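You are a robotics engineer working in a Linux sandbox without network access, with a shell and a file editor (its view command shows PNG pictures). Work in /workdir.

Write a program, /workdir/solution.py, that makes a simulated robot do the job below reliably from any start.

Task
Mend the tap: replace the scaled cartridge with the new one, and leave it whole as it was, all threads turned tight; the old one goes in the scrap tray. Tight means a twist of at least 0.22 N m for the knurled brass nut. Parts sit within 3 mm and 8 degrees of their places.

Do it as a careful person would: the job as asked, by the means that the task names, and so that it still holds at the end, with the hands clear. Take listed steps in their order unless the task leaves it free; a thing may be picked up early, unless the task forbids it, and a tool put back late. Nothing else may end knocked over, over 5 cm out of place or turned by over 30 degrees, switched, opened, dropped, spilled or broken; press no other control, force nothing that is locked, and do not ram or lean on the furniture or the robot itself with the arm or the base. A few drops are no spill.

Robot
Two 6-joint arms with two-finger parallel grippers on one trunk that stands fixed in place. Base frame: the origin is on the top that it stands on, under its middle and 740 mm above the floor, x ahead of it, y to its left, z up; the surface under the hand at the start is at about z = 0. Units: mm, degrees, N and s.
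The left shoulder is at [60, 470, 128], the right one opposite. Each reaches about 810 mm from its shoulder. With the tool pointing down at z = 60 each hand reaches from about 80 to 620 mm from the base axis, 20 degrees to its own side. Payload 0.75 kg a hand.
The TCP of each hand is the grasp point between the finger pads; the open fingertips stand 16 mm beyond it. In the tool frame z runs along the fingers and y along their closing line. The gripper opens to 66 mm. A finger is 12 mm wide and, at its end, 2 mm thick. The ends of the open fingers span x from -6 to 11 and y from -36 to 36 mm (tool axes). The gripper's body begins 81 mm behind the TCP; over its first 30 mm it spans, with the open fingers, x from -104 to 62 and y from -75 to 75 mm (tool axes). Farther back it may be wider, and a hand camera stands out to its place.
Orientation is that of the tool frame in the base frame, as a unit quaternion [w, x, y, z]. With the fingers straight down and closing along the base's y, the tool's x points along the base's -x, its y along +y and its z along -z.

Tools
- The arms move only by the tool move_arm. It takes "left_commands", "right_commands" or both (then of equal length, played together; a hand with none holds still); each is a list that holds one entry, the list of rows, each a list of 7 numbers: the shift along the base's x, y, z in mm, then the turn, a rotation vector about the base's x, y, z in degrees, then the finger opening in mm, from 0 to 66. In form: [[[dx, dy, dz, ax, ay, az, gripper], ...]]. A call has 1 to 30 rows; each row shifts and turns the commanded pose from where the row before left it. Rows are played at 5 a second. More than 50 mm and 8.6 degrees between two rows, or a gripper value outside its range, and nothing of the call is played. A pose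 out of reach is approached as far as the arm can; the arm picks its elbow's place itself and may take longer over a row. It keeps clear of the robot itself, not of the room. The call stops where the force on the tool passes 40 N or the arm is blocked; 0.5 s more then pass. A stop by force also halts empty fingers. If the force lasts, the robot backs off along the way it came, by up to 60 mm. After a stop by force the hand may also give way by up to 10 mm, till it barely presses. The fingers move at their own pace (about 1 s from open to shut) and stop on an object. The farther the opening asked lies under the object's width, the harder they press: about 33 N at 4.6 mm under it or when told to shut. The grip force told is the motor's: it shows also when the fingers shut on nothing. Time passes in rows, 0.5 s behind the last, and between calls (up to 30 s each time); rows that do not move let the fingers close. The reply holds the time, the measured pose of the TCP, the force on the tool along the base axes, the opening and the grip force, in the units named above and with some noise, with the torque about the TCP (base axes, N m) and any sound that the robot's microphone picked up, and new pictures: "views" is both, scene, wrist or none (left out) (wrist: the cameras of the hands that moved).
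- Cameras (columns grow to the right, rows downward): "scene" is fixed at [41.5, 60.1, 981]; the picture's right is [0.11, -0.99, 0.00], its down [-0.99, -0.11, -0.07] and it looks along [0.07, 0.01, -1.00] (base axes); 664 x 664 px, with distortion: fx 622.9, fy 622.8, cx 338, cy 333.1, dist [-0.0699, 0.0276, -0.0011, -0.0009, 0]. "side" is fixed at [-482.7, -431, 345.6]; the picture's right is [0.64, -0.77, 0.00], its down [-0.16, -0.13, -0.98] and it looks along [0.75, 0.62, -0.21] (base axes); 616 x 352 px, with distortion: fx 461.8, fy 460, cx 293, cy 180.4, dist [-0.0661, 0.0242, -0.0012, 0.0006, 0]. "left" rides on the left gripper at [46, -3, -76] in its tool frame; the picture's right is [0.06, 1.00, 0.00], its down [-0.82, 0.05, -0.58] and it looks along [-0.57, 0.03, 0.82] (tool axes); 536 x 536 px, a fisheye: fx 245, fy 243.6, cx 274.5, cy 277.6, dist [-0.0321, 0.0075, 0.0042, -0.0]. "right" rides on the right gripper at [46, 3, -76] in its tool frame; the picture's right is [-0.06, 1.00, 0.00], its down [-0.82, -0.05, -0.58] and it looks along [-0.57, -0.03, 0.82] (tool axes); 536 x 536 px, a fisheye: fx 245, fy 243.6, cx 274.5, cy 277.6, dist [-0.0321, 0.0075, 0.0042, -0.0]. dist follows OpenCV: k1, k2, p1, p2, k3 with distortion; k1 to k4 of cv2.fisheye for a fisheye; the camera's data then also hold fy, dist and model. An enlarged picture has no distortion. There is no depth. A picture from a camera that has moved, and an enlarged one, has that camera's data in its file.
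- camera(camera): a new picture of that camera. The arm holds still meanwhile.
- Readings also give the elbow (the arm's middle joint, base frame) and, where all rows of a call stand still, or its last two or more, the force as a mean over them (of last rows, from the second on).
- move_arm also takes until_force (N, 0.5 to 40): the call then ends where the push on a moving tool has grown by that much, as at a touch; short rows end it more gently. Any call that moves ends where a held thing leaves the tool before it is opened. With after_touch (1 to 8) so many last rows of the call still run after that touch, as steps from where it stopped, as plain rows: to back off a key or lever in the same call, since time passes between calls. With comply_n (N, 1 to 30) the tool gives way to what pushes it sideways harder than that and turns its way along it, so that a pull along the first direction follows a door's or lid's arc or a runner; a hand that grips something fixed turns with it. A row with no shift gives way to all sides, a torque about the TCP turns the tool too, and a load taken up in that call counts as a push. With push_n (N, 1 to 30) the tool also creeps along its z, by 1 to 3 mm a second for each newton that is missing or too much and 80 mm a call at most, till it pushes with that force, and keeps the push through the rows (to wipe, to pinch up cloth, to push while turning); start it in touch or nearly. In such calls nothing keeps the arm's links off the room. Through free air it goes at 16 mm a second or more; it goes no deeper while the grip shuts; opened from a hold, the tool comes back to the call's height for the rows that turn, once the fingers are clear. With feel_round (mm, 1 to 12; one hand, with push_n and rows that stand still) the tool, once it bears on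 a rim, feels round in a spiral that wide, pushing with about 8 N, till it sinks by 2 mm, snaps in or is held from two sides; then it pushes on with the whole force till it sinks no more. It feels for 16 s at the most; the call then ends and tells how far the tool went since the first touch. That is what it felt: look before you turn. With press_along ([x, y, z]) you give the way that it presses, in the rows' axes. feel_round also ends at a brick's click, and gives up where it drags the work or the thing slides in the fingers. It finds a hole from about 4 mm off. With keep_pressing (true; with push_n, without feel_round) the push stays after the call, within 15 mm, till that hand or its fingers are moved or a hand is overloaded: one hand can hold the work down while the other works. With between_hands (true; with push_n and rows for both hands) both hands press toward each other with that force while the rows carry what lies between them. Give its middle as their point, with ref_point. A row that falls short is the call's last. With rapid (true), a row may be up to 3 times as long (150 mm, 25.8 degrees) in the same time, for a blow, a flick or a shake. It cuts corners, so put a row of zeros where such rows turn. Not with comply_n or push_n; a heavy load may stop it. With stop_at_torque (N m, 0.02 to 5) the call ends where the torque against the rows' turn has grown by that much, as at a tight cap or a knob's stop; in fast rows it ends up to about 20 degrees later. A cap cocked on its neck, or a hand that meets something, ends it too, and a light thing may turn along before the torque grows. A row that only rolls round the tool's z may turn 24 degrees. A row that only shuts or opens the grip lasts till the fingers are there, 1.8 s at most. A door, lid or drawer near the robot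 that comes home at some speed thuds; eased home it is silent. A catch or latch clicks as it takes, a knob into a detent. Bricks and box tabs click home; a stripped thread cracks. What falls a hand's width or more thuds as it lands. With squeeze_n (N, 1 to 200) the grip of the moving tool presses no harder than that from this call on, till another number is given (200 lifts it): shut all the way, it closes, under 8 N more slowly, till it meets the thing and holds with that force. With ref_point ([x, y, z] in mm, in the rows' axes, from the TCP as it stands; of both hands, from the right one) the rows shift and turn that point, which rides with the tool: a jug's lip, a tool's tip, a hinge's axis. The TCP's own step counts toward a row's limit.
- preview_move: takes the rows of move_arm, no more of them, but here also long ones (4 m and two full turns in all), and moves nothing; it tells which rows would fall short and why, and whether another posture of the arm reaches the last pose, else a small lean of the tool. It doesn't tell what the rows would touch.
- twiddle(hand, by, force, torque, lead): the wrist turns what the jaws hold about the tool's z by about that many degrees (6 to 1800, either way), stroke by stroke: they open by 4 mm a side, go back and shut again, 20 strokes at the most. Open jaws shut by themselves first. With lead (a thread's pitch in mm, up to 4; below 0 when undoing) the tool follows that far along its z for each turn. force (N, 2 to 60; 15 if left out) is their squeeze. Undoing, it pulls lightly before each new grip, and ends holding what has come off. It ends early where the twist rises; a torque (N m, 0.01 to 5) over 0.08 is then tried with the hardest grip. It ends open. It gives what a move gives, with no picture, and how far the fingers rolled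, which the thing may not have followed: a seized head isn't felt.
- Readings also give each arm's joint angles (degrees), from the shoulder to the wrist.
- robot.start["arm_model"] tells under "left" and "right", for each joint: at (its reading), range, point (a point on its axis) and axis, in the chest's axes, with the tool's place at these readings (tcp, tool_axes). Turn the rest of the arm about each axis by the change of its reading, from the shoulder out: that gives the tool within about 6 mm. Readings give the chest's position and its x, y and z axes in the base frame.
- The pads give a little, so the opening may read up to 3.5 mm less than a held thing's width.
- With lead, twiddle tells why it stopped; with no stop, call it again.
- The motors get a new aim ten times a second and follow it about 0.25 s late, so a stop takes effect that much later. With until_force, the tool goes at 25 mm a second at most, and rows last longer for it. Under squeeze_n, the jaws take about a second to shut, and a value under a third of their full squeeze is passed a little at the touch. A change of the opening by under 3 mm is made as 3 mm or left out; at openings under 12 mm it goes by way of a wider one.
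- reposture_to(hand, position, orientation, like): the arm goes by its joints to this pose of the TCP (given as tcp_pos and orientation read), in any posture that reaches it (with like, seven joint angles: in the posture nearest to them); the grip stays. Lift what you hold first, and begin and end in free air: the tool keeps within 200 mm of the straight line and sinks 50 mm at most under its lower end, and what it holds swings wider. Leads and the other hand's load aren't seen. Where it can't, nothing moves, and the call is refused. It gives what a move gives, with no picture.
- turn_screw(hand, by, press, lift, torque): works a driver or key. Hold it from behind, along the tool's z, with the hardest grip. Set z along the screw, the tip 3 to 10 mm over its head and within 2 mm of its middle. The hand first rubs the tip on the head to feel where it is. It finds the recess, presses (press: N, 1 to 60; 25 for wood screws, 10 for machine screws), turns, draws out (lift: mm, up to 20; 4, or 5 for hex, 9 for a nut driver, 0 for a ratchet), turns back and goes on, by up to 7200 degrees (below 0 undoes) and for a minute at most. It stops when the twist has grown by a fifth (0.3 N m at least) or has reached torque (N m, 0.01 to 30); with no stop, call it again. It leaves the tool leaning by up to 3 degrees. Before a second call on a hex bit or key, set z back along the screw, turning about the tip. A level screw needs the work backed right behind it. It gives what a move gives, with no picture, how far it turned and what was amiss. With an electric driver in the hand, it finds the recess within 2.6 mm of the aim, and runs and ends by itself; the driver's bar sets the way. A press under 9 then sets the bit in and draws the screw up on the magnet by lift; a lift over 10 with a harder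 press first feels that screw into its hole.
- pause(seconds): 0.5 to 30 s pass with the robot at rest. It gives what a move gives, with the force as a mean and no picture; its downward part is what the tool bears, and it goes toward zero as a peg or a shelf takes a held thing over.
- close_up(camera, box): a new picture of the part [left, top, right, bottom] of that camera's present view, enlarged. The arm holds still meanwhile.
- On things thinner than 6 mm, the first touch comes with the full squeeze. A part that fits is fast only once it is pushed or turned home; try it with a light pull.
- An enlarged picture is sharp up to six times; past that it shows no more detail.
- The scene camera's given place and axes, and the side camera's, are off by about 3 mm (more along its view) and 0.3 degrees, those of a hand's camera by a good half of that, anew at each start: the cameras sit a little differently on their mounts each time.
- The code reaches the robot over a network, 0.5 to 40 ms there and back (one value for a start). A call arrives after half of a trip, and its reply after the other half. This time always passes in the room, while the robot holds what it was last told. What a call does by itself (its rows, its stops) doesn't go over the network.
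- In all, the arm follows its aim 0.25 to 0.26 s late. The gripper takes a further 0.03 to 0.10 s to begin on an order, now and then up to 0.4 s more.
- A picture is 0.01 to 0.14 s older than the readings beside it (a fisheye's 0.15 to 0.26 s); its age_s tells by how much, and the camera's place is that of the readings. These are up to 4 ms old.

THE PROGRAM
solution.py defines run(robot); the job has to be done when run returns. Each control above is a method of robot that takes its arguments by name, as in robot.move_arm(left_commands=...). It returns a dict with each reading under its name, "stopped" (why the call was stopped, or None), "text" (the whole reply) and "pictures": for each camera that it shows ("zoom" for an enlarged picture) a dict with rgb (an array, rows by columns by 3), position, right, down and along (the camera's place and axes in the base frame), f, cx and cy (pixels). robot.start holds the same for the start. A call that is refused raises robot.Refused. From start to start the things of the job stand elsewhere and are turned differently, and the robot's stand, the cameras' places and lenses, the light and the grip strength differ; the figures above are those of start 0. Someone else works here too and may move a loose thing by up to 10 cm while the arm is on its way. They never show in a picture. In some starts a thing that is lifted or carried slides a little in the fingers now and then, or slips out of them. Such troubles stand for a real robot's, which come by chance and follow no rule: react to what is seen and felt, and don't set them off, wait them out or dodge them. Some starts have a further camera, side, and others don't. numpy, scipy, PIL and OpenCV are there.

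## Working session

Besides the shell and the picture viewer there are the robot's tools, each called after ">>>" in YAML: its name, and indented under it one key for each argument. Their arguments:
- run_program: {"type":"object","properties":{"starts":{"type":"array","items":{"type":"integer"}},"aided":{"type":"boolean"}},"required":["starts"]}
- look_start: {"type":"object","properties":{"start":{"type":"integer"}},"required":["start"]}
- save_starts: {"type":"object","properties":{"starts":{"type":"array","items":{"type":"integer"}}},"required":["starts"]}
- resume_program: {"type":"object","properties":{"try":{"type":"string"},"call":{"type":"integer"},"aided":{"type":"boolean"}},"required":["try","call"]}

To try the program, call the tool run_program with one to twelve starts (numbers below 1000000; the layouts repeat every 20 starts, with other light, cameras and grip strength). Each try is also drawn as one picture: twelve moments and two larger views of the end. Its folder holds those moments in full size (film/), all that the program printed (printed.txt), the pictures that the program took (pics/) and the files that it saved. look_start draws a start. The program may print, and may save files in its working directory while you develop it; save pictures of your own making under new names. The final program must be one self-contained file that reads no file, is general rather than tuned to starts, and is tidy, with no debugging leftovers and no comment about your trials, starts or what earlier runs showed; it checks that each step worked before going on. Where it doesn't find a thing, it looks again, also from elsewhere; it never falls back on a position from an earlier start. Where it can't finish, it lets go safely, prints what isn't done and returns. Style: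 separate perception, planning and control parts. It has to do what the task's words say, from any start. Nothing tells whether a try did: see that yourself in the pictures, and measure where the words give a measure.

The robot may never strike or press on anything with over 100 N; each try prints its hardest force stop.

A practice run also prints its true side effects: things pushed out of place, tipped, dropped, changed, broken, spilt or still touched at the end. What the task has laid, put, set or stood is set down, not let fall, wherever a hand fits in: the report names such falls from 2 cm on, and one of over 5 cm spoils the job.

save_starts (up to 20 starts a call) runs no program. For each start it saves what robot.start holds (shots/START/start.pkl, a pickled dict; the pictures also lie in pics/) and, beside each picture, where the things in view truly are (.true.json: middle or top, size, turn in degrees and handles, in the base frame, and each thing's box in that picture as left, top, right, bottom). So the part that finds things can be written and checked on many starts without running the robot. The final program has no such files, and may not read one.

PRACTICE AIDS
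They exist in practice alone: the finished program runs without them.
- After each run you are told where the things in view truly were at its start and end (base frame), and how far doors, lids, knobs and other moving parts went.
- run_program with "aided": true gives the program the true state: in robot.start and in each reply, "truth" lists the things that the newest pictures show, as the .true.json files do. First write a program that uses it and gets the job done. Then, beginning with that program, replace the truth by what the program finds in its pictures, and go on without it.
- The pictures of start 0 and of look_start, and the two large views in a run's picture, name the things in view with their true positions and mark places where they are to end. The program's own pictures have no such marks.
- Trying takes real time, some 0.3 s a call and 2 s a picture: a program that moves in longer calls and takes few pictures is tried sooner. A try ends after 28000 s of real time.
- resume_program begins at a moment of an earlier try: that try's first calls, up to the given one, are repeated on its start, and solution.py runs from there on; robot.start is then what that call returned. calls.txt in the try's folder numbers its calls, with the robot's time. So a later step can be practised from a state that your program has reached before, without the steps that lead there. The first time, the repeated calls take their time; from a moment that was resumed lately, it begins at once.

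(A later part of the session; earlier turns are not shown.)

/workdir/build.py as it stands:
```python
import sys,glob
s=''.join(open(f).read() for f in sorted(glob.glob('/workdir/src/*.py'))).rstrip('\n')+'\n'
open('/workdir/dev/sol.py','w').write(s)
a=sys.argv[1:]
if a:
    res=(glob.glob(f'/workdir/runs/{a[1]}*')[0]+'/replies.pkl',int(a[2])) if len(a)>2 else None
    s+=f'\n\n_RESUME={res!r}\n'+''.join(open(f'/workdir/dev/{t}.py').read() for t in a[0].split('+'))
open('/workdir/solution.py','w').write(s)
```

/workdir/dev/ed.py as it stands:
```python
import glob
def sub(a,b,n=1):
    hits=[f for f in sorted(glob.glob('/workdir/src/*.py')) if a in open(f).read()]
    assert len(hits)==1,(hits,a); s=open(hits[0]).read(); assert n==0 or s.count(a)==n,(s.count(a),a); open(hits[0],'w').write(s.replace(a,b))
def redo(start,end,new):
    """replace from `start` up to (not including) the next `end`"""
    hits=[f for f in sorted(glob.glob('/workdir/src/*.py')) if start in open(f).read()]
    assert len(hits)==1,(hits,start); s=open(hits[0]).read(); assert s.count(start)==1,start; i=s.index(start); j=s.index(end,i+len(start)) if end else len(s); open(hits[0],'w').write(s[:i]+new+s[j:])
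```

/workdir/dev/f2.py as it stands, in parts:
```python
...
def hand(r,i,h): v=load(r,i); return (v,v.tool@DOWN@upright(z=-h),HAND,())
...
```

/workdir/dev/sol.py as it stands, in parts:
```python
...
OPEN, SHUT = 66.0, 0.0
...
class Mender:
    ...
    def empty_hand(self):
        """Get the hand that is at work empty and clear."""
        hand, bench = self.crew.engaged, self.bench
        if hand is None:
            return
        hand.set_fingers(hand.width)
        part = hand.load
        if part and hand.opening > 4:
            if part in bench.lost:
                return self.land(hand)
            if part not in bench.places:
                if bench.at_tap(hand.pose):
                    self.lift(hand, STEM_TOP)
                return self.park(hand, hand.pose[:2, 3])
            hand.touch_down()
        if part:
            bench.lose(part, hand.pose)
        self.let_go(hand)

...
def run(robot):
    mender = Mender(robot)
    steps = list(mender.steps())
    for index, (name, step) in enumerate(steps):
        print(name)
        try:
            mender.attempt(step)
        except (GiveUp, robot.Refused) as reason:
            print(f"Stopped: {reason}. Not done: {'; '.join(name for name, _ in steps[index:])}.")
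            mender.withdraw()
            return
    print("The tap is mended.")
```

>>> run_program:
  starts: [105,20,22,26,28,31,33,34]

```text
start 105: the program ran to its end; ended at 931 s after 547 calls; force stops 0; side effects: none; picture: runs/053_start105/film.png
truly, at the start (base frame, mm): cartridge middle [119.0, -29.0, 43.0], turned -45.0 degrees; chrome dome cover middle [271.0, 100.0, 87.0], turned -180.0 degrees; chrome tap lever middle [271.0, 132.0, 135.0], turned -180.0 degrees; scrap tray top [377.0, -146.0, 4.0], turned -125.0 degrees; tap leaflet middle [487.0, 310.0, 133.0], turned -99.0 degrees; scrap tray middle [377.0, -146.0, 15.0], turned -125.0 degrees
truly, at the end (base frame, mm): cartridge middle [271.0, 99.0, 91.0], turned -180.0 degrees; chrome dome cover middle [271.0, 100.0, 87.0], turned -180.0 degrees; chrome tap lever middle [270.0, 132.0, 135.0], turned -179.0 degrees; scaled cartridge middle [372.0, -151.0, 47.0], turned 140.0 degrees; scrap tray top [377.0, -146.0, 4.0], turned -125.0 degrees; tap leaflet middle [487.0, 310.0, 133.0], turned -99.0 degrees
  the left arm stopped: FUZZ glide<settle<pick<take_off
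  FUZZ blank picture in see_on_table
  the nut does not stand where it was
  FUZZ blank picture in see_load
  FUZZ blank picture in see_load
  the left arm stopped: FUZZ screw<put_on<<module><_run_code
  FUZZ blank picture in see_on_tap
  the dome cover does not sit as it should
  the left arm stopped: FUZZ glide<settle<pick<fetch<put_on
  the lever does not stand where it was
The tap is mended.

start 20: the program ran to its end; ended at 990 s after 582 calls; force stops 0; side effects: none; picture: runs/053_start20/film.png
truly, at the start (base frame, mm): cartridge middle [201.0, -24.0, 43.0], turned 81.0 degrees; chrome dome cover middle [121.0, 50.0, 87.0], turned -180.0 degrees; chrome tap lever middle [121.0, 82.0, 135.0], turned -180.0 degrees; scrap tray top [183.0, -117.0, 4.0], turned -2.0 degrees; tap leaflet middle [416.0, 16.0, 133.0], turned -100.0 degrees; scrap tray middle [183.0, -117.0, 15.0], turned -2.0 degrees
truly, at the end (base frame, mm): cartridge middle [121.0, 49.0, 91.0], turned 177.0 degrees; chrome dome cover middle [121.0, 50.0, 87.0], turned 179.0 degrees; chrome tap lever middle [122.0, 82.0, 135.0], turned 179.0 degrees; scaled cartridge middle [185.0, -122.0, 47.0], turned 158.0 degrees; scrap tray top [183.0, -117.0, 4.0], turned -2.0 degrees
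  the new cartridge does not stand where it was
  FUZZ blank picture in see_on_table
  the ring does not stand where it was
  the left arm stopped: FUZZ travel<pick<fetch<put_on
  FUZZ blank picture in see_on_table
  the ring does not stand where it was
  the left arm stopped: FUZZ travel<pick<fetch<put_on
  the left arm stopped: FUZZ glide<lift<pick<fetch<put_on
  the left arm stopped: FUZZ glide<settle<regrip<screw<put_on
  the left arm stopped: FUZZ travel<line_up<insert<put_on
  the left arm stopped: FUZZ stir<feel_in<insert<put_on
The tap is mended.

start 22: the program ran to its end; ended at 1455 s after 908 calls; force stops 0; side effects: none; picture: runs/053_start22/film.png
truly, at the start (base frame, mm): cartridge middle [120.0, -122.0, 43.0], turned -86.0 degrees; chrome dome cover middle [271.0, 50.0, 87.0], turned -180.0 degrees; chrome tap lever middle [271.0, 82.0, 135.0], turned -180.0 degrees; scrap tray top [248.0, -272.0, 4.0], turned -91.0 degrees; tap leaflet middle [577.0, 22.0, 133.0], turned -102.0 degrees; scrap tray middle [248.0, -272.0, 15.0], turned -91.0 degrees
truly, at the end (base frame, mm): cartridge middle [271.0, 49.0, 91.0], turned 178.0 degrees; red clamp ring middle [272.0, 49.0, 94.0], turned -180.0 degrees; knurled brass nut middle [271.0, 50.0, 88.0], turned -168.0 degrees; chrome dome cover middle [398.0, 154.0, 29.0], turned -160.0 degrees; chrome tap lever middle [163.0, 181.0, 18.0], turned 170.0 degrees; scaled cartridge middle [248.0, -271.0, 47.0], turned 140.0 degrees; scrap tray top [248.0, -272.0, 4.0], turned -91.0 degrees; scrap tray middle [248.0, -272.0, 15.0], turned -91.0 degrees
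  the left arm stopped: FUZZ glide<settle<regrip<screw<put_on
  the left arm stopped: FUZZ glide<settle<regrip<screw<put_on
  the left arm stopped: FUZZ release<put_on<<module><_run_code
  the left arm stopped: FUZZ glide<settle<pick<fetch<put_on
  the left arm stopped: FUZZ glide<settle<regrip<unscrew<pick
  the left arm stopped: FUZZ glide<settle<regrip<screw<put_on
  the left arm stopped: FUZZ glide<settle<line_up<insert<put_on
  the left arm stopped: FUZZ glide<settle<pick<fetch<put_on
  the left arm stopped: FUZZ glide<line_up<insert<put_on
  FUZZ blank picture in see_on_tap
  the nut does not sit as it should
Stopped: it went wrong again and again. Not done: fit the nut; fit the dome cover; fit the lever; move the hands clear.

start 26: the program ran to its end; ended at 944 s after 567 calls; force stops 0; side effects: none; picture: runs/053_start26/film.png
truly, at the start (base frame, mm): cartridge middle [158.0, -1.0, 43.0], turned -128.0 degrees; chrome dome cover middle [121.0, 100.0, 87.0], turned -180.0 degrees; chrome tap lever middle [121.0, 132.0, 135.0], turned 180.0 degrees; scrap tray top [123.0, -162.0, 4.0], turned -89.0 degrees; tap leaflet middle [460.0, 332.0, 133.0], turned -69.0 degrees
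truly, at the end (base frame, mm): cartridge middle [121.0, 99.0, 91.0], turned 179.0 degrees; chrome dome cover middle [121.0, 100.0, 87.0], turned -172.0 degrees; chrome tap lever middle [121.0, 132.0, 135.0], turned -180.0 degrees; scaled cartridge middle [122.0, -162.0, 47.0], turned 79.0 degrees; scrap tray top [123.0, -162.0, 4.0], turned -89.0 degrees; tap leaflet middle [460.0, 332.0, 133.0], turned -69.0 degrees
  the right arm stopped: FUZZ glide<settle<pick<fetch<scrap
  the right arm stopped: FUZZ glide<set_down<scrap
  the left arm stopped: FUZZ glide<settle<line_up<insert<put_on
  FUZZ blank picture in see_on_table
  the new cartridge does not stand where it was
  FUZZ blank picture in see_on_table
  the new cartridge does not stand where it was
  the left arm stopped: FUZZ glide<settle<line_up<insert<put_on
  the left arm stopped: FUZZ glide<pick<fetch<put_on
  FUZZ blank picture in see_on_tap
  the dome cover does not sit as it should
The tap is mended.

start 28: the program ran to its end; ended at 1040 s after 654 calls; force stops 0; side effects: none; picture: runs/053_start28/film.png
truly, at the start (base frame, mm): cartridge middle [149.0, 88.0, 43.0], turned -117.0 degrees; chrome dome cover middle [271.0, 100.0, 87.0], turned -180.0 degrees; chrome tap lever middle [271.0, 132.0, 135.0], turned -180.0 degrees; scrap tray top [267.0, -133.0, 4.0], turned -81.0 degrees; tap leaflet middle [495.0, 309.0, 133.0], turned -90.0 degrees; scrap tray middle [267.0, -133.0, 15.0], turned -81.0 degrees
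truly, at the end (base frame, mm): cartridge middle [271.0, 99.0, 91.0], turned 178.0 degrees; chrome dome cover middle [271.0, 100.0, 87.0], turned -179.0 degrees; chrome tap lever middle [271.0, 132.0, 135.0], turned -180.0 degrees; scaled cartridge middle [265.0, -136.0, 47.0], turned 151.0 degrees; scrap tray top [267.0, -133.0, 4.0], turned -81.0 degrees; tap leaflet middle [495.0, 309.0, 133.0], turned -90.0 degrees
  the right arm stopped: FUZZ glide<rise<let_go<empty_hand<recover
  the left arm stopped: FUZZ glide<settle<line_up<insert<put_on
  the left arm stopped: FUZZ travel<pick<fetch<put_on
  FUZZ blank picture in see_load
  the nut has shifted in the fingers
  the left arm stopped: FUZZ travel<pick<fetch<put_on
  the left arm stopped: FUZZ glide<settle<line_up<insert<put_on
  FUZZ blank picture in see_on_tap
  the nut does not sit as it should
  the left arm stopped: FUZZ travel<pick<fetch<put_on
  the left arm stopped: FUZZ glide<settle<line_up<insert<put_on
The tap is mended.

start 31: the program ran to its end; ended at 884 s after 539 calls; force stops 0; side effects: none; picture: runs/053_start31/film.png
truly, at the start (base frame, mm): cartridge middle [5.0, -92.0, 43.0], turned 13.0 degrees; chrome dome cover middle [171.0, 50.0, 87.0], turned -180.0 degrees; chrome tap lever middle [171.0, 82.0, 135.0], turned -180.0 degrees; scrap tray top [276.0, -134.0, 4.0], turned -55.0 degrees; tap leaflet middle [446.0, 267.0, 133.0], turned -82.0 degrees; scrap tray middle [276.0, -134.0, 15.0], turned -55.0 degrees
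truly, at the end (base frame, mm): cartridge middle [171.0, 49.0, 91.0], turned -180.0 degrees; chrome dome cover middle [171.0, 50.0, 87.0], turned 170.0 degrees; chrome tap lever middle [170.0, 82.0, 135.0], turned -179.0 degrees; scaled cartridge middle [276.0, -134.0, 47.0], turned 151.0 degrees; scrap tray top [276.0, -134.0, 4.0], turned -55.0 degrees; tap leaflet middle [446.0, 267.0, 133.0], turned -82.0 degrees
  the left arm stopped: FUZZ glide<settle<regrip<unscrew<pick
  the new cartridge stood awkwardly and has been moved
  the left arm stopped: FUZZ release<put_on<<module><_run_code
  the left arm stopped: FUZZ glide<lift<pick<fetch<put_on
The tap is mended.

start 33: the program ran to its end; ended at 946 s after 542 calls; force stops 0; side effects: none; picture: runs/053_start33/film.png
truly, at the start (base frame, mm): cartridge middle [174.0, 118.0, 43.0], turned 171.0 degrees; chrome dome cover middle [271.0, 100.0, 87.0], turned -180.0 degrees; chrome tap lever middle [271.0, 132.0, 135.0], turned 180.0 degrees; scrap tray top [288.0, -104.0, 4.0], turned 24.0 degrees; tap leaflet middle [507.0, 155.0, 133.0], turned -90.0 degrees
truly, at the end (base frame, mm): cartridge middle [271.0, 99.0, 91.0], turned 179.0 degrees; red clamp ring middle [271.0, 100.0, 94.0], turned 178.0 degrees; knurled brass nut middle [317.0, 302.0, 16.0], turned 38.0 degrees; chrome dome cover middle [75.0, 166.0, 29.0], turned 150.0 degrees; chrome tap lever middle [177.0, 275.0, 18.0], turned 180.0 degrees; scaled cartridge middle [285.0, -108.0, 47.0], turned 149.0 degrees; scrap tray top [288.0, -104.0, 4.0], turned 24.0 degrees
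  the left arm stopped: FUZZ release<let_go<empty_hand<recover
  FUZZ blank picture in examine
  the left arm stopped: FUZZ glide<swing_in<_dswing<pick_leaning<rescue<recover
  the left arm stopped: FUZZ glide<settle<regrip<unscrew<pick
  the left arm stopped: FUZZ glide<settle<pick<fetch<put_on
  the left arm stopped: FUZZ glide<pick<fetch<put_on
  the left arm stopped: FUZZ travel<line_up<insert<put_on
  FUZZ blank picture in see_load
  the left arm stopped: FUZZ glide<settle<pick<fetch<put_on
  FUZZ blank picture in see_on_table
  the nut does not stand where it was
Stopped: it went wrong again and again. Not done: fit the nut; fit the dome cover; fit the lever; move the hands clear.

start 34: the program ran to its end; ended at 820 s after 473 calls; force stops 0; side effects: none; picture: runs/053_start34/film.png
truly, at the start (base frame, mm): cartridge middle [385.0, -82.0, 43.0], turned -154.0 degrees; chrome dome cover middle [271.0, 0.0, 87.0], turned -180.0 degrees; chrome tap lever middle [271.0, 32.0, 135.0], turned -180.0 degrees; scrap tray top [249.0, -162.0, 4.0], turned 5.0 degrees; scrap tray middle [249.0, -162.0, 15.0], turned 5.0 degrees; tap leaflet middle [528.0, 210.0, 133.0], turned -88.0 degrees
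truly, at the end (base frame, mm): cartridge middle [271.0, -2.0, 91.0], turned -180.0 degrees; chrome dome cover middle [271.0, 0.0, 87.0], turned 170.0 degrees; chrome tap lever middle [270.0, 32.0, 135.0], turned -179.0 degrees; scaled cartridge middle [249.0, -163.0, 47.0], turned 151.0 degrees; scrap tray top [249.0, -162.0, 4.0], turned 5.0 degrees; tap leaflet middle [528.0, 210.0, 133.0], turned -88.0 degrees; scrap tray middle [249.0, -162.0, 15.0], turned 5.0 degrees
  FUZZ blank picture in calibrate
  the left arm stopped: FUZZ travel<park<take_off
  FUZZ blank picture in see_on_table
  the lever does not stand where it was
  FUZZ blank picture in see_load
  FUZZ blank picture in calibrate
  FUZZ blank picture in see_load
  the ring has shifted in the fingers
  FUZZ blank picture in see_on_table
  the ring does not stand where it was
  FUZZ blank picture in see_on_table
The tap is mended.
```

```bash
cd /workdir; for s in 105 33; do echo == $s; grep -v '^    c[0-9]* [a-su-z]\|^    c[0-9]* touch\|^   cal\|search\|match tap' runs/053_start$s/log.txt | grep -B3 -A3 "likeness\|does not stand" | cut -c1-160 | tail -48; done
```

```text
== 105
   #27 t166 match nut s0.84 [ 42.7 197.5  35. ] y70.2 t1.5 d[-0.5 -0.8  2.3 -0.   0.  -0. ]
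  FUZZ blank picture in see_on_table
   #29 t178 match nut s0.00 [ 16.6 195.   -0. ] y70.7 t0.0 d[ 0. -0. -0.  0.  0.  0.]
  the nut does not stand where it was
   #30 t200 !! likeness nut at [ 35.  201.8  20. ] s0.45 mid[ 41.  199.8  15.7] t1
   #32 t216 match nut s0.76 [ 39.3 200.4  -0.7] y98.9 t0.1 d[-1.5  1.4 -0.7  0.  -0.1  0. ]
take off the ring
   #33 t220 match ring s0.87 [271.8 100.8  88.8] y-0.2 t0.1 d[ 1.  -0.  -1.2 -0.   0.1 -0. ]
--
   #163 t844 match dome cover s0.80 [270.6 100.8  57.5] y-0.2 t0.2 d[-0.2  0.  -0.5  0.1  0.1 -0. ]
fit the lever
   #165 t848 match lever s0.08 [124.9 145.1  -2.6] y-27.6 t0.1 d[-0.   0.1 -2.6  0.  -0.1 -7.6]
  the lever does not stand where it was
   #166 t870 !! likeness lever at [135.2 206.1  20. ] s0.43 mid[139.2 197.1  17.1] t1
   #168 t891 match lever s0.74 [139.4 188.9  -0.5] y-1.0 t0.1 d[ 0.3  0.4 -0.5  0.1 -0.1  3. ]
   #170 t894 match lever s0.74 [139.4 189.1  -0.3] y-1.3 t0.2 d[ 0.   0.2  0.2 -0.2 -0.2  2.7]
   #171 t904 match lever s0.71 [272.2 101.3 148.4] y-1.7 t0.8 d[ 0.4 -1.9  0.8 -1.4 -0.1 -1.4]
== 33
  the left arm stopped: FUZZ glide<settle<regrip<screw<put_on
  the left arm stopped: FUZZ release<let_go<empty_hand<recover
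    c411 t678 !! swing_in left [318.7 298.9  24.6] y-0 lean0 left0
   #103 t710 !! likeness nut at [189.3 135.8  20. ] s-0.12 mid[215.3 133.1   0.1] t92
  FUZZ blank picture in examine
   #104 t732 !! likeness nut at [321.3 303.8  20. ] s-0.14 mid[297.8 274.6  21.9] t104
   #105 t752 !! likeness nut at [ 93.3 203.8  20. ] s-0.10 mid[ 75.8 174.6  27.6] t98
   #106 t772 !! likeness nut at [277.1  98.2 100. ] s0.26 mid[276.6  99.9  91.2] t1
  the left arm stopped: FUZZ glide<swing_in<_dswing<pick_leaning<rescue<recover
   #107 t795 match nut s0.62 [276.9  98.3  74.4] y0.8 t0.1 d[-0.1  0.1  2.4  0.   0.1 -0. ]
   #108 t799 match nut s0.69 [277.1  98.3  73.8] y0.8 t0.2 d[ 0.2  0.  -0.6 -0.  -0.2 -0. ]
--
  the left arm stopped: FUZZ glide<settle<pick<fetch<put_on
  FUZZ blank picture in see_on_table
   #147 t936 match nut s0.00 [309.1 281.7  -0.4] y-169.6 t0.0 d[-0. -0. -0.  0. -0. -0.]
  the nut does not stand where it was
Stopped: it went wrong again and again. Not done: fit the nut; fit the dome cover; fit the lever; move the hands clear.
```

```bash
cd /workdir/dev; cat > e.py <<'E'
from ed import *
sub('''        if part and hand.opening > 4:''','''        if part and hand.width == SHUT and hand.opening > 4:''')
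sub('''        except (GiveUp, robot.Refused) as reason:
''','''        except Exception as reason:  # whatever it was, the hands have to let go safely
''')
E
python e.py; cat >> dbg.py <<'E'
_attempt0=Mender.attempt
def _dattempt(self,step):
    try: return _attempt0(self,step)
    except GiveUp: raise
    except Exception:
        import traceback; traceback.print_exc(file=_sys.stdout); raise
Mender.attempt=_dattempt
E
cd ..; python build.py dbg
```

```text
(no output)
```

>>> run_program:
  starts: [116,117,118,119,120,121,122,123,124,125,126,127]

```text
start 116: the program ran to its end; ended at 781 s after 488 calls; force stops 0; side effects: none; picture: runs/054_start116/film.png
truly, at the start (base frame, mm): cartridge middle [332.0, -26.0, 43.0], turned -69.0 degrees; chrome dome cover middle [271.0, 50.0, 87.0], turned -180.0 degrees; chrome tap lever middle [271.0, 82.0, 135.0], turned 180.0 degrees; scrap tray top [190.0, -223.0, 4.0], turned -89.0 degrees; scrap tray middle [190.0, -223.0, 15.0], turned -89.0 degrees; tap leaflet middle [655.0, 32.0, 133.0], turned -86.0 degrees
truly, at the end (base frame, mm): cartridge middle [271.0, 49.0, 91.0], turned 179.0 degrees; chrome dome cover middle [271.0, 50.0, 87.0], turned -171.0 degrees; chrome tap lever middle [270.0, 82.0, 135.0], turned -178.0 degrees; scaled cartridge middle [191.0, -225.0, 47.0], turned 150.0 degrees; scrap tray top [190.0, -224.0, 4.0], turned -89.0 degrees; scrap tray middle [190.0, -224.0, 15.0], turned -89.0 degrees
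  the left arm stopped: stopped in row 5 (left hand): the held thing left the tool; the commanded pose is now the measured one
  the left arm stopped: stopped in row 8 (left hand): the held thing left the tool; the commanded pose is now the measured one
  the lever has shifted in the fingers
The tap is mended.

start 117: the program ran to its end; ended at 606 s after 375 calls; force stops 0; side effects: none; picture: runs/054_start117/film.png
truly, at the start (base frame, mm): cartridge middle [45.0, 216.0, 43.0], turned 125.0 degrees; chrome dome cover middle [121.0, 100.0, 87.0], turned -180.0 degrees; chrome tap lever middle [121.0, 132.0, 135.0], turned 180.0 degrees; scrap tray top [46.0, -159.0, 4.0], turned -62.0 degrees; tap leaflet middle [501.0, 192.0, 133.0], turned -85.0 degrees
truly, at the end (base frame, mm): cartridge middle [121.0, 98.0, 91.0], turned -180.0 degrees; chrome dome cover middle [121.0, 100.0, 87.0], turned 164.0 degrees; chrome tap lever middle [122.0, 132.0, 135.0], turned 179.0 degrees; scaled cartridge middle [45.0, -161.0, 47.0], turned 179.0 degrees; scrap tray top [46.0, -159.0, 4.0], turned -62.0 degrees; tap leaflet middle [501.0, 192.0, 133.0], turned -85.0 degrees
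  the dome cover does not stand where it was
The tap is mended.

start 118: the program ran to its end; ended at 609 s after 393 calls; force stops 0; side effects: none; picture: runs/054_start118/film.png
truly, at the start (base frame, mm): cartridge middle [284.0, 207.0, 43.0], turned 99.0 degrees; chrome dome cover middle [221.0, 50.0, 87.0], turned -180.0 degrees; chrome tap lever middle [221.0, 82.0, 135.0], turned -180.0 degrees; scrap tray top [187.0, -234.0, 4.0], turned -67.0 degrees; scrap tray middle [187.0, -234.0, 15.0], turned -67.0 degrees; tap leaflet middle [575.0, 178.0, 133.0], turned -78.0 degrees
truly, at the end (base frame, mm): cartridge middle [221.0, 49.0, 91.0], turned -180.0 degrees; chrome dome cover middle [221.0, 50.0, 87.0], turned 176.0 degrees; chrome tap lever middle [220.0, 82.0, 135.0], turned -179.0 degrees; scaled cartridge middle [185.0, -237.0, 47.0], turned 150.0 degrees; scrap tray top [187.0, -234.0, 4.0], turned -67.0 degrees; scrap tray middle [187.0, -234.0, 15.0], turned -67.0 degrees
The tap is mended.

start 119: the program ran to its end; ended at 579 s after 363 calls; force stops 0; side effects: none; picture: runs/054_start119/film.png
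truly, at the start (base frame, mm): cartridge middle [330.0, 35.0, 43.0], turned 45.0 degrees; chrome dome cover middle [221.0, 100.0, 87.0], turned -180.0 degrees; chrome tap lever middle [221.0, 132.0, 135.0], turned 180.0 degrees; scrap tray top [274.0, -94.0, 4.0], turned 179.0 degrees; scrap tray middle [274.0, -94.0, 15.0], turned 179.0 degrees; tap leaflet middle [528.0, 119.0, 133.0], turned -108.0 degrees
truly, at the end (base frame, mm): cartridge middle [221.0, 99.0, 91.0], turned 180.0 degrees; chrome dome cover middle [221.0, 100.0, 87.0], turned 171.0 degrees; chrome tap lever middle [221.0, 132.0, 135.0], turned 179.0 degrees; scaled cartridge middle [275.0, -95.0, 47.0], turned 150.0 degrees; scrap tray top [274.0, -94.0, 4.0], turned 179.0 degrees
The tap is mended.

start 120: the program ran to its end; ended at 552 s after 348 calls; force stops 0; side effects: none; picture: runs/054_start120/film.png
truly, at the start (base frame, mm): cartridge middle [201.0, -24.0, 43.0], turned 81.0 degrees; chrome dome cover middle [121.0, 50.0, 87.0], turned -180.0 degrees; chrome tap lever middle [121.0, 82.0, 135.0], turned 180.0 degrees; scrap tray top [183.0, -117.0, 4.0], turned -2.0 degrees; tap leaflet middle [416.0, 16.0, 133.0], turned -100.0 degrees; scrap tray middle [183.0, -117.0, 15.0], turned -2.0 degrees
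truly, at the end (base frame, mm): cartridge middle [121.0, 48.0, 91.0], turned 179.0 degrees; chrome dome cover middle [121.0, 50.0, 87.0], turned -179.0 degrees; chrome tap lever middle [122.0, 82.0, 135.0], turned 179.0 degrees; scaled cartridge middle [183.0, -121.0, 47.0], turned 159.0 degrees; scrap tray top [183.0, -117.0, 4.0], turned -2.0 degrees
The tap is mended.

start 121: the program ran to its end; ended at 571 s after 348 calls; force stops 0; side effects: none; picture: runs/054_start121/film.png
truly, at the start (base frame, mm): cartridge middle [251.0, -23.0, 43.0], turned 18.0 degrees; chrome dome cover middle [121.0, 0.0, 87.0], turned -180.0 degrees; chrome tap lever middle [121.0, 32.0, 135.0], turned -180.0 degrees; scrap tray top [68.0, -247.0, 4.0], turned -55.0 degrees; tap leaflet middle [428.0, 90.0, 133.0], turned -96.0 degrees; scrap tray middle [68.0, -247.0, 15.0], turned -55.0 degrees
truly, at the end (base frame, mm): cartridge middle [121.0, -1.0, 91.0], turned 180.0 degrees; chrome dome cover middle [121.0, 0.0, 87.0], turned -171.0 degrees; chrome tap lever middle [121.0, 32.0, 135.0], turned -180.0 degrees; scaled cartridge middle [66.0, -246.0, 47.0], turned 179.0 degrees; scrap tray top [68.0, -247.0, 4.0], turned -55.0 degrees; scrap tray middle [68.0, -247.0, 15.0], turned -55.0 degrees
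The tap is mended.

start 122: the program ran to its end; ended at 610 s after 391 calls; force stops 0; side effects: none; picture: runs/054_start122/film.png
truly, at the start (base frame, mm): cartridge middle [120.0, -122.0, 43.0], turned -86.0 degrees; chrome dome cover middle [271.0, 50.0, 87.0], turned -180.0 degrees; chrome tap lever middle [271.0, 82.0, 135.0], turned -180.0 degrees; scrap tray top [248.0, -272.0, 4.0], turned -91.0 degrees; scrap tray middle [248.0, -272.0, 15.0], turned -91.0 degrees; tap leaflet middle [577.0, 22.0, 133.0], turned -102.0 degrees
truly, at the end (base frame, mm): cartridge middle [271.0, 49.0, 91.0], turned -180.0 degrees; chrome dome cover middle [271.0, 50.0, 87.0], turned 180.0 degrees; chrome tap lever middle [272.0, 82.0, 135.0], turned 179.0 degrees; scaled cartridge middle [246.0, -273.0, 47.0], turned 140.0 degrees; scrap tray top [248.0, -272.0, 4.0], turned -91.0 degrees; scrap tray middle [248.0, -272.0, 15.0], turned -91.0 degrees
The tap is mended.

start 123: the program ran to its end; ended at 830 s after 468 calls; force stops 0; side effects: none; picture: runs/054_start123/film.png
truly, at the start (base frame, mm): cartridge middle [189.0, -22.0, 43.0], turned 65.0 degrees; chrome dome cover middle [221.0, 100.0, 87.0], turned -180.0 degrees; chrome tap lever middle [221.0, 132.0, 135.0], turned 180.0 degrees; scrap tray top [258.0, -172.0, 4.0], turned -111.0 degrees; scrap tray middle [258.0, -172.0, 15.0], turned -111.0 degrees; tap leaflet middle [522.0, 313.0, 133.0], turned -108.0 degrees
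truly, at the end (base frame, mm): cartridge middle [221.0, 99.0, 91.0], turned 180.0 degrees; chrome dome cover middle [221.0, 100.0, 87.0], turned 176.0 degrees; chrome tap lever middle [221.0, 132.0, 135.0], turned 179.0 degrees; scaled cartridge middle [258.0, -178.0, 47.0], turned 149.0 degrees; scrap tray top [259.0, -173.0, 4.0], turned -111.0 degrees; tap leaflet middle [522.0, 313.0, 133.0], turned -108.0 degrees; scrap tray middle [259.0, -173.0, 15.0], turned -111.0 degrees
  the left arm stopped: stopped in row 15 (left hand): the held thing left the tool; the commanded pose is now the measured one
The tap is mended.

start 124: the program ran to its end; ended at 615 s after 384 calls; force stops 0; side effects: none; picture: runs/054_start124/film.png
truly, at the start (base frame, mm): cartridge middle [280.0, -47.0, 43.0], turned -145.0 degrees; chrome dome cover middle [221.0, 50.0, 87.0], turned -180.0 degrees; chrome tap lever middle [221.0, 82.0, 135.0], turned -180.0 degrees; scrap tray top [211.0, -273.0, 4.0], turned -92.0 degrees; scrap tray middle [211.0, -273.0, 15.0], turned -92.0 degrees; tap leaflet middle [439.0, 258.0, 133.0], turned -83.0 degrees
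truly, at the end (base frame, mm): cartridge middle [221.0, 49.0, 91.0], turned 179.0 degrees; chrome dome cover middle [221.0, 50.0, 87.0], turned 178.0 degrees; chrome tap lever middle [221.0, 82.0, 135.0], turned -179.0 degrees; scaled cartridge middle [208.0, -276.0, 47.0], turned 141.0 degrees; scrap tray top [211.0, -273.0, 4.0], turned -92.0 degrees; tap leaflet middle [439.0, 258.0, 133.0], turned -83.0 degrees; scrap tray middle [211.0, -273.0, 15.0], turned -92.0 degrees
The tap is mended.

start 125: the program ran to its end; ended at 602 s after 367 calls; force stops 0; side effects: none; picture: runs/054_start125/film.png
truly, at the start (base frame, mm): cartridge middle [119.0, -29.0, 43.0], turned -45.0 degrees; chrome dome cover middle [271.0, 100.0, 87.0], turned -180.0 degrees; chrome tap lever middle [271.0, 132.0, 135.0], turned 180.0 degrees; scrap tray top [377.0, -146.0, 4.0], turned -125.0 degrees; tap leaflet middle [488.0, 309.0, 133.0], turned -99.0 degrees; scrap tray middle [377.0, -146.0, 15.0], turned -125.0 degrees
truly, at the end (base frame, mm): cartridge middle [271.0, 99.0, 91.0], turned 180.0 degrees; chrome dome cover middle [271.0, 100.0, 87.0], turned 179.0 degrees; chrome tap lever middle [269.0, 132.0, 135.0], turned -177.0 degrees; scaled cartridge middle [374.0, -152.0, 47.0], turned 140.0 degrees; scrap tray top [377.0, -146.0, 4.0], turned -125.0 degrees; tap leaflet middle [488.0, 309.0, 133.0], turned -99.0 degrees
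The tap is mended.

start 126: the program ran to its end; ended at 621 s after 375 calls; force stops 0; side effects: none; picture: runs/054_start126/film.png
truly, at the start (base frame, mm): cartridge middle [158.0, -1.0, 43.0], turned -128.0 degrees; chrome dome cover middle [121.0, 100.0, 87.0], turned -180.0 degrees; chrome tap lever middle [121.0, 132.0, 135.0], turned 180.0 degrees; scrap tray top [123.0, -162.0, 4.0], turned -89.0 degrees; tap leaflet middle [460.0, 332.0, 133.0], turned -69.0 degrees
truly, at the end (base frame, mm): cartridge middle [121.0, 99.0, 91.0], turned -180.0 degrees; chrome dome cover middle [121.0, 100.0, 87.0], turned -177.0 degrees; chrome tap lever middle [120.0, 132.0, 135.0], turned -179.0 degrees; scaled cartridge middle [124.0, -165.0, 47.0], turned 171.0 degrees; scrap tray top [123.0, -162.0, 4.0], turned -89.0 degrees; tap leaflet middle [460.0, 332.0, 133.0], turned -69.0 degrees
  the lever does not stand where it was
The tap is mended.

start 127: the program ran to its end; ended at 580 s after 339 calls; force stops 0; side effects: none; picture: runs/054_start127/film.png
truly, at the start (base frame, mm): cartridge middle [194.0, -145.0, 43.0], turned 36.0 degrees; chrome dome cover middle [221.0, 0.0, 87.0], turned -180.0 degrees; chrome tap lever middle [221.0, 32.0, 135.0], turned 180.0 degrees; scrap tray top [224.0, -308.0, 4.0], turned -108.0 degrees; tap leaflet middle [441.0, 103.0, 133.0], turned -108.0 degrees; scrap tray middle [224.0, -308.0, 15.0], turned -108.0 degrees
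truly, at the end (base frame, mm): cartridge middle [221.0, -2.0, 91.0], turned 178.0 degrees; chrome dome cover middle [221.0, 0.0, 87.0], turned 178.0 degrees; chrome tap lever middle [222.0, 32.0, 135.0], turned 178.0 degrees; scaled cartridge middle [223.0, -310.0, 47.0], turned 140.0 degrees; scrap tray top [224.0, -308.0, 4.0], turned -108.0 degrees; scrap tray middle [224.0, -308.0, 15.0], turned -108.0 degrees
The tap is mended.
```

```bash
cd /workdir; python dev/sum.py 054; grep -h "scrap tray" runs/054_start116/log.txt runs/054_start123/log.txt | cut -c1-110; sed -n '/^put the scaled/,/^fit the new/p' runs/054_start123/log.txt | grep -v "match scaled\|search" | cut -c1-170
```

```text
054_start116 stirs {'+ring': 1, '+nut': 1, '+lever': 1} | The tap is mended.
      [-nut] c104 t164.3 !! stopped in row 5 LEFT / None {}
      [+newca] c244 t370.7 !! stopped in row 8 LEFT / None {}
      [+newca] #81 t394 !! likeness new cartridge at [188.8 -21.2  20. ] s0.32 mid[187.8 -29.4  37.2] t1
      [+lever] the lever has shifted in the fingers
054_start117 stirs {} | The tap is mended.
      [+domec] the dome cover does not stand where it was
      [+domec] #84 t497 !! likeness dome cover at [202.7 370.1  20. ] s0.39 mid[196.7 367.9  31.3] t1
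054_start118 stirs {} | The tap is mended.
054_start119 stirs {'+domec': 1, '+lever': 1} | The tap is mended.
054_start120 stirs {} | The tap is mended.
054_start121 stirs {'+newca': 1} | The tap is mended.
054_start122 stirs {} | The tap is mended.
054_start123 stirs {'+ring': 1, '+domec': 1, '+lever': 1} | The tap is mended.
      [+nut] c243 t370.0 !! stopped in row 15 LEFT / None {}
      [+nut] #84 t395 !! likeness nut at [358.   35.8  20. ] s0.36 mid[355.   32.3  16. ] t178
      [+nut] c259 t418 !! swing_in left [353.   32.4  20.2] y-136 lean42
      [+nut] c274 t452 !! swing_in left [319.  335.6  25.8] y60 lean52 left88
      [+nut] #86 t486 !! likeness nut at [323.9 345.2  20. ] s0.35 mid[321.4 341.2  23.4] t95
      [+nut] c294 t508 !! swing_in left [320.7 343.5  25.8] y-122 lean45
      [+nut] c305 t541 !! swing_in left [322.2 341.9  21.4] y80 lean39 left11
      [+nut] #88 t574 !! likeness nut at [329.2 347.4  20. ] s0.45 mid[324.  342.1  16.2] t8
054_start124 stirs {'+nut': 1, '+lever': 1} | The tap is mended.
054_start125 stirs {'+domec': 1, '+lever': 1} | The tap is mended.
054_start126 stirs {'+domec': 1} | The tap is mended.
      [+lever] the lever does not stand where it was
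      [+lever] #116 t553 !! likeness lever at [335.5 136.6  20. ] s0.44 mid[337.3 110.8  18.1] t5
054_start127 stirs {'+newca': 1, '+ring': 1, '+nut': 1, '+lever': 1} | The tap is mended.
   #2 t7 search scrap tray (radial,420) s0.97 [ 187.3 -220.     0. ] y92.0 t0.0
   #12 t34 search scrap tray (radial,130) s0.97 [ 187.3 -220.     0. ] y92.0 t0.0
   #18 t65 search scrap tray (radial,130) s0.97 [ 187.3 -220.     0. ] y92.0 t0.0
   #26 t187 search scrap tray (radial,130) s0.97 [ 187.3 -220.     0. ] y92.0 t0.0
   #33 t224 search scrap tray (radial,130) s0.97 [ 187.3 -220.     0. ] y92.0 t0.0
put the scaled cartridge into the scrap tray
   #38 t239 search scrap tray (radial,130) s0.97 [ 187.3 -220.     0. ] y92.0 t0.0
   #41 t256 search scrap tray (radial,130) s0.97 [ 187.3 -220.     0. ] y92.0 t0.0
   #57 t297 search scrap tray (fisheye,130) s0.79 [ 191.  -227.3    0. ] y92.0 t0.0
   #67 t329 search scrap tray (radial,130) s0.71 [ 183.7 -205.3    0. ] y92.0 t0.0
   #142 t713 search scrap tray (radial,130) s0.63 [ 183.7 -205.3    0. ] y92.0 t0.0
   #2 t7 search scrap tray (radial,420) s0.99 [ 257.  -168.7    0. ] y68.0 t0.0
   #12 t35 search scrap tray (radial,130) s0.99 [ 257.  -168.7    0. ] y68.0 t0.0
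   #18 t66 search scrap tray (radial,130) s0.99 [ 257.  -168.7    0. ] y68.0 t0.0
   #24 t157 search scrap tray (radial,130) s0.99 [ 257.  -168.7    0. ] y68.0 t0.0
   #31 t189 search scrap tray (radial,130) s0.99 [ 257.  -168.7    0. ] y68.0 t0.0
put the scaled cartridge into the scrap tray
   #36 t204 search scrap tray (radial,130) s0.99 [ 257.  -168.7    0. ] y68.0 t0.0
   #39 t214 search scrap tray (radial,130) s0.99 [ 257.  -168.7    0. ] y68.0 t0.0
   #55 t255 search scrap tray (fisheye,130) s0.81 [ 253.3 -176.     0. ] y68.0 t0.0
put the scaled cartridge into the scrap tray
    c139 settle x0 [214.2 100.6 168.2] y-89 o32.0 M-0.06 miss [ 2.2  0.3 -0.2 -0.1  0.   0.1]
    c141 settle x1 [217.7 101.3 128.1] y-89 o32.0 M-0.01 miss [-1.2 -0.5  0.9 -0.1 -0.1  0.1]
    c142 set_fingers[0.0] x1 [217.5 101.3 127.9] y-89 o8.1 M-0.01 under [217.4 101.4  46.9]
    c149 touch_down x2 [280.9 -19.4  79.8] y-90 o8.1 M-0.03 under [281.1 -20.5  -0.4]
    c151 set_fingers[28.1] x1 [280.4 -18.9  77.4] y-90 o28.1 M0.03 under [280.7 -19.8  -2.7]
   #46 t240 match FINGERS s0.90 [-2.1  0.9  2.4] y-0.1 t0.0 d[-2.1  0.9  2.4  0.  -0.  -0.1]
   #48 t240 match BOARD s0.93 [216.7 109.6   6.6] y3.7 t1.1 d[-0.1  1.3  6.6 -0.3 -1.1 -2.3]
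   #49 t240 match tap s0.78 [217.  109.9   5.3] y3.8 t1.1 d[ 0.2  0.2 -1.3  1.1  0.3  0.1]
   cal [ 0.1 -0.5  1.3  0.7  0.2  3.6] [-1.  -0.2 -3.2] [ 0. -0. -0.] [216.9 100.4   0. ] y0.4 t0.0 res [-0.1 -0.1 -0. ] 0.1
   #50 t243 match tap s0.76 [215.7  99.2  -1.4] y0.7 t0.4 d[-1.3 -1.2 -1.4 -0.4 -0.   0.3]
   cal [-0.  -0.1  0.4  0.9  0.8  3.7] [-1.  -0.2 -3.2] [-0.2 -0.2  0. ] [216.9 100.4   0. ] y0.4 t0.0 res [ 0.1 -0.7  0.3] 0.7
    c165 settle x1 [279.9 -19.8 120.5] y90 o32.0 M-0.08 miss [ 0.2 -0.9  0.3  0.1 -0.1 -0. ]
    c167 settle x1 [279.9 -20.1  81.9] y90 o32.0 M-0.04 miss [ 0.1 -0.6 -0.1 -0.   0.1 -0.3]
    c168 set_fingers[0.0] x1 [279.5 -21.   80. ] y91 o8.1 M-0.07 under [279.6 -21.6  -1. ]
    c176 touch_down x3 [ 251.6 -175.8   82.7] y60 o8.1 M0.05 under [ 253.5 -174.     3.9]
    c178 set_fingers[28.1] x1 [ 251.  -176.9   82.6] y60 o28.1 M-0.03 under [ 252.7 -175.7    3.8]
fit the new cartridge
```

>>> run_program:
  starts: [128,129,130,131,132,133,134,135,136,137,138,139]

```text
start 128: the program ran to its end; ended at 578 s after 357 calls; force stops 0; side effects: none; picture: runs/055_start128/film.png
truly, at the start (base frame, mm): cartridge middle [149.0, 88.0, 43.0], turned -117.0 degrees; chrome dome cover middle [271.0, 100.0, 87.0], turned -180.0 degrees; chrome tap lever middle [271.0, 132.0, 135.0], turned 180.0 degrees; scrap tray top [267.0, -133.0, 4.0], turned -81.0 degrees; tap leaflet middle [495.0, 309.0, 133.0], turned -90.0 degrees
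truly, at the end (base frame, mm): cartridge middle [271.0, 99.0, 91.0], turned 180.0 degrees; chrome dome cover middle [271.0, 100.0, 87.0], turned -179.0 degrees; chrome tap lever middle [270.0, 132.0, 135.0], turned -179.0 degrees; scaled cartridge middle [268.0, -138.0, 47.0], turned 152.0 degrees; scrap tray top [267.0, -133.0, 4.0], turned -81.0 degrees; tap leaflet middle [495.0, 309.0, 133.0], turned -90.0 degrees
The tap is mended.

start 129: the program ran to its end; ended at 614 s after 379 calls; force stops 0; side effects: none; picture: runs/055_start129/film.png
truly, at the start (base frame, mm): cartridge middle [207.0, 20.0, 43.0], turned 7.0 degrees; chrome dome cover middle [271.0, 100.0, 87.0], turned -180.0 degrees; chrome tap lever middle [271.0, 132.0, 135.0], turned 180.0 degrees; scrap tray top [349.0, -110.0, 4.0], turned 83.0 degrees; scrap tray middle [349.0, -110.0, 15.0], turned 83.0 degrees; tap leaflet middle [609.0, 193.0, 133.0], turned -96.0 degrees
truly, at the end (base frame, mm): cartridge middle [271.0, 99.0, 91.0], turned 179.0 degrees; chrome dome cover middle [271.0, 100.0, 87.0], turned 180.0 degrees; chrome tap lever middle [272.0, 132.0, 135.0], turned 179.0 degrees; scaled cartridge middle [348.0, -110.0, 47.0], turned 141.0 degrees; scrap tray top [349.0, -110.0, 4.0], turned 83.0 degrees
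The tap is mended.

start 130: the program ran to its end; ended at 598 s after 367 calls; force stops 0; side effects: none; picture: runs/055_start130/film.png
truly, at the start (base frame, mm): cartridge middle [302.0, 137.0, 43.0], turned 23.0 degrees; chrome dome cover middle [171.0, 100.0, 87.0], turned -180.0 degrees; chrome tap lever middle [171.0, 132.0, 135.0], turned 180.0 degrees; scrap tray top [116.0, -171.0, 4.0], turned 125.0 degrees; tap leaflet middle [464.0, 115.0, 133.0], turned -90.0 degrees
truly, at the end (base frame, mm): cartridge middle [171.0, 99.0, 91.0], turned 180.0 degrees; chrome dome cover middle [171.0, 100.0, 87.0], turned 178.0 degrees; chrome tap lever middle [170.0, 132.0, 135.0], turned -177.0 degrees; scaled cartridge middle [113.0, -173.0, 47.0], turned 170.0 degrees; scrap tray top [116.0, -171.0, 4.0], turned 125.0 degrees
The tap is mended.

start 131: the program ran to its end; ended at 712 s after 438 calls; force stops 0; side effects: none; picture: runs/055_start131/film.png
truly, at the start (base frame, mm): cartridge middle [5.0, -92.0, 43.0], turned 13.0 degrees; chrome dome cover middle [171.0, 50.0, 87.0], turned -180.0 degrees; chrome tap lever middle [171.0, 82.0, 135.0], turned 180.0 degrees; scrap tray top [276.0, -134.0, 4.0], turned -55.0 degrees; tap leaflet middle [446.0, 267.0, 133.0], turned -82.0 degrees; scrap tray middle [276.0, -134.0, 15.0], turned -55.0 degrees
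truly, at the end (base frame, mm): cartridge middle [171.0, 49.0, 91.0], turned -180.0 degrees; chrome dome cover middle [171.0, 50.0, 87.0], turned 170.0 degrees; chrome tap lever middle [171.0, 82.0, 135.0], turned 180.0 degrees; scaled cartridge middle [276.0, -135.0, 47.0], turned 150.0 degrees; scrap tray top [276.0, -134.0, 4.0], turned -55.0 degrees; tap leaflet middle [446.0, 267.0, 133.0], turned -82.0 degrees
  the new cartridge stood awkwardly and has been moved
The tap is mended.

start 132: the program ran to its end; ended at 603 s after 366 calls; force stops 0; side effects: none; picture: runs/055_start132/film.png
truly, at the start (base frame, mm): cartridge middle [285.0, 149.0, 43.0], turned -146.0 degrees; chrome dome cover middle [171.0, 100.0, 87.0], turned -180.0 degrees; chrome tap lever middle [171.0, 132.0, 135.0], turned 180.0 degrees; scrap tray top [112.0, -143.0, 4.0], turned -68.0 degrees; tap leaflet middle [468.0, 133.0, 133.0], turned -95.0 degrees
truly, at the end (base frame, mm): cartridge middle [171.0, 99.0, 91.0], turned 177.0 degrees; chrome dome cover middle [171.0, 100.0, 87.0], turned 178.0 degrees; chrome tap lever middle [171.0, 132.0, 135.0], turned -180.0 degrees; scaled cartridge middle [113.0, -142.0, 47.0], turned 170.0 degrees; scrap tray top [112.0, -143.0, 4.0], turned -68.0 degrees
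The tap is mended.

start 133: the program ran to its end; ended at 580 s after 357 calls; force stops 0; side effects: none; picture: runs/055_start133/film.png
truly, at the start (base frame, mm): cartridge middle [174.0, 118.0, 43.0], turned 171.0 degrees; chrome dome cover middle [271.0, 100.0, 87.0], turned -180.0 degrees; chrome tap lever middle [271.0, 132.0, 135.0], turned 180.0 degrees; scrap tray top [288.0, -104.0, 4.0], turned 24.0 degrees; tap leaflet middle [507.0, 155.0, 133.0], turned -90.0 degrees
truly, at the end (base frame, mm): cartridge middle [271.0, 99.0, 91.0], turned -180.0 degrees; chrome dome cover middle [271.0, 100.0, 87.0], turned -179.0 degrees; chrome tap lever middle [270.0, 132.0, 135.0], turned -179.0 degrees; scaled cartridge middle [283.0, -105.0, 47.0], turned 151.0 degrees; scrap tray top [288.0, -104.0, 4.0], turned 24.0 degrees
The tap is mended.

start 134: the program ran to its end; ended at 645 s after 411 calls; force stops 0; side effects: none; picture: runs/055_start134/film.png
truly, at the start (base frame, mm): cartridge middle [385.0, -82.0, 43.0], turned -154.0 degrees; chrome dome cover middle [271.0, 0.0, 87.0], turned -180.0 degrees; chrome tap lever middle [271.0, 32.0, 135.0], turned -180.0 degrees; scrap tray top [249.0, -162.0, 4.0], turned 5.0 degrees; scrap tray middle [249.0, -162.0, 15.0], turned 5.0 degrees; tap leaflet middle [528.0, 210.0, 133.0], turned -88.0 degrees
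truly, at the end (base frame, mm): cartridge middle [271.0, -1.0, 91.0], turned 178.0 degrees; chrome dome cover middle [271.0, 0.0, 87.0], turned 169.0 degrees; chrome tap lever middle [270.0, 32.0, 135.0], turned -178.0 degrees; scaled cartridge middle [249.0, -165.0, 47.0], turned 149.0 degrees; scrap tray top [249.0, -162.0, 4.0], turned 5.0 degrees; scrap tray middle [249.0, -162.0, 15.0], turned 5.0 degrees; tap leaflet middle [528.0, 210.0, 133.0], turned -88.0 degrees
  the ring has shifted in the fingers
The tap is mended.

start 135: the program ran to its end; ended at 604 s after 376 calls; force stops 0; side effects: none; picture: runs/055_start135/film.png
truly, at the start (base frame, mm): cartridge middle [106.0, -45.0, 43.0], turned 159.0 degrees; chrome dome cover middle [221.0, 50.0, 87.0], turned -180.0 degrees; chrome tap lever middle [221.0, 82.0, 135.0], turned -180.0 degrees; scrap tray top [276.0, -107.0, 4.0], turned -93.0 degrees; tap leaflet middle [463.0, 79.0, 133.0], turned -89.0 degrees; scrap tray middle [276.0, -107.0, 15.0], turned -93.0 degrees
truly, at the end (base frame, mm): cartridge middle [221.0, 49.0, 91.0], turned -179.0 degrees; chrome dome cover middle [221.0, 50.0, 87.0], turned 179.0 degrees; chrome tap lever middle [220.0, 82.0, 135.0], turned -178.0 degrees; scaled cartridge middle [273.0, -110.0, 47.0], turned 150.0 degrees; scrap tray top [276.0, -107.0, 4.0], turned -93.0 degrees
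The tap is mended.

start 136: the program ran to its end; ended at 621 s after 397 calls; force stops 0; side effects: none; picture: runs/055_start136/film.png
truly, at the start (base frame, mm): cartridge middle [332.0, -26.0, 43.0], turned -69.0 degrees; chrome dome cover middle [271.0, 50.0, 87.0], turned -180.0 degrees; chrome tap lever middle [271.0, 82.0, 135.0], turned 180.0 degrees; scrap tray top [190.0, -223.0, 4.0], turned -89.0 degrees; scrap tray middle [190.0, -223.0, 15.0], turned -89.0 degrees; tap leaflet middle [655.0, 32.0, 133.0], turned -86.0 degrees
truly, at the end (base frame, mm): cartridge middle [271.0, 49.0, 91.0], turned 178.0 degrees; chrome dome cover middle [271.0, 50.0, 87.0], turned -170.0 degrees; chrome tap lever middle [271.0, 82.0, 135.0], turned 179.0 degrees; scaled cartridge middle [189.0, -224.0, 47.0], turned 150.0 degrees; scrap tray top [190.0, -223.0, 4.0], turned -89.0 degrees; scrap tray middle [190.0, -223.0, 15.0], turned -89.0 degrees
The tap is mended.

start 137: the program ran to its end; ended at 592 s after 364 calls; force stops 0; side effects: none; picture: runs/055_start137/film.png
truly, at the start (base frame, mm): cartridge middle [45.0, 216.0, 43.0], turned 125.0 degrees; chrome dome cover middle [121.0, 100.0, 87.0], turned -180.0 degrees; chrome tap lever middle [121.0, 132.0, 135.0], turned 180.0 degrees; scrap tray top [46.0, -159.0, 4.0], turned -62.0 degrees; tap leaflet middle [501.0, 192.0, 133.0], turned -85.0 degrees
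truly, at the end (base frame, mm): cartridge middle [121.0, 99.0, 91.0], turned 178.0 degrees; chrome dome cover middle [121.0, 100.0, 87.0], turned -174.0 degrees; chrome tap lever middle [121.0, 132.0, 135.0], turned 180.0 degrees; scaled cartridge middle [48.0, -161.0, 47.0], turned -180.0 degrees; scrap tray top [46.0, -159.0, 4.0], turned -62.0 degrees; tap leaflet middle [501.0, 192.0, 133.0], turned -85.0 degrees
The tap is mended.

start 138: the program ran to its end; ended at 578 s after 367 calls; force stops 0; side effects: none; picture: runs/055_start138/film.png
truly, at the start (base frame, mm): cartridge middle [284.0, 207.0, 43.0], turned 99.0 degrees; chrome dome cover middle [221.0, 50.0, 87.0], turned -180.0 degrees; chrome tap lever middle [221.0, 82.0, 135.0], turned -180.0 degrees; scrap tray top [187.0, -234.0, 4.0], turned -67.0 degrees; tap leaflet middle [575.0, 178.0, 133.0], turned -78.0 degrees; scrap tray middle [187.0, -234.0, 15.0], turned -67.0 degrees
truly, at the end (base frame, mm): cartridge middle [221.0, 49.0, 91.0], turned -180.0 degrees; chrome dome cover middle [221.0, 50.0, 87.0], turned 178.0 degrees; chrome tap lever middle [222.0, 82.0, 135.0], turned 179.0 degrees; scaled cartridge middle [183.0, -242.0, 47.0], turned 150.0 degrees; scrap tray top [187.0, -234.0, 4.0], turned -67.0 degrees; scrap tray middle [187.0, -234.0, 15.0], turned -67.0 degrees
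The tap is mended.

start 139: the program ran to its end; ended at 579 s after 366 calls; force stops 0; side effects: none; picture: runs/055_start139/film.png
truly, at the start (base frame, mm): cartridge middle [330.0, 35.0, 43.0], turned 45.0 degrees; chrome dome cover middle [221.0, 100.0, 87.0], turned -180.0 degrees; chrome tap lever middle [221.0, 132.0, 135.0], turned 180.0 degrees; scrap tray top [274.0, -94.0, 4.0], turned 179.0 degrees; tap leaflet middle [528.0, 119.0, 133.0], turned -108.0 degrees
truly, at the end (base frame, mm): cartridge middle [221.0, 98.0, 91.0], turned 179.0 degrees; chrome dome cover middle [221.0, 100.0, 87.0], turned 179.0 degrees; chrome tap lever middle [221.0, 132.0, 135.0], turned 180.0 degrees; scaled cartridge middle [273.0, -93.0, 47.0], turned 149.0 degrees; scrap tray top [274.0, -94.0, 4.0], turned 179.0 degrees
The tap is mended.
```

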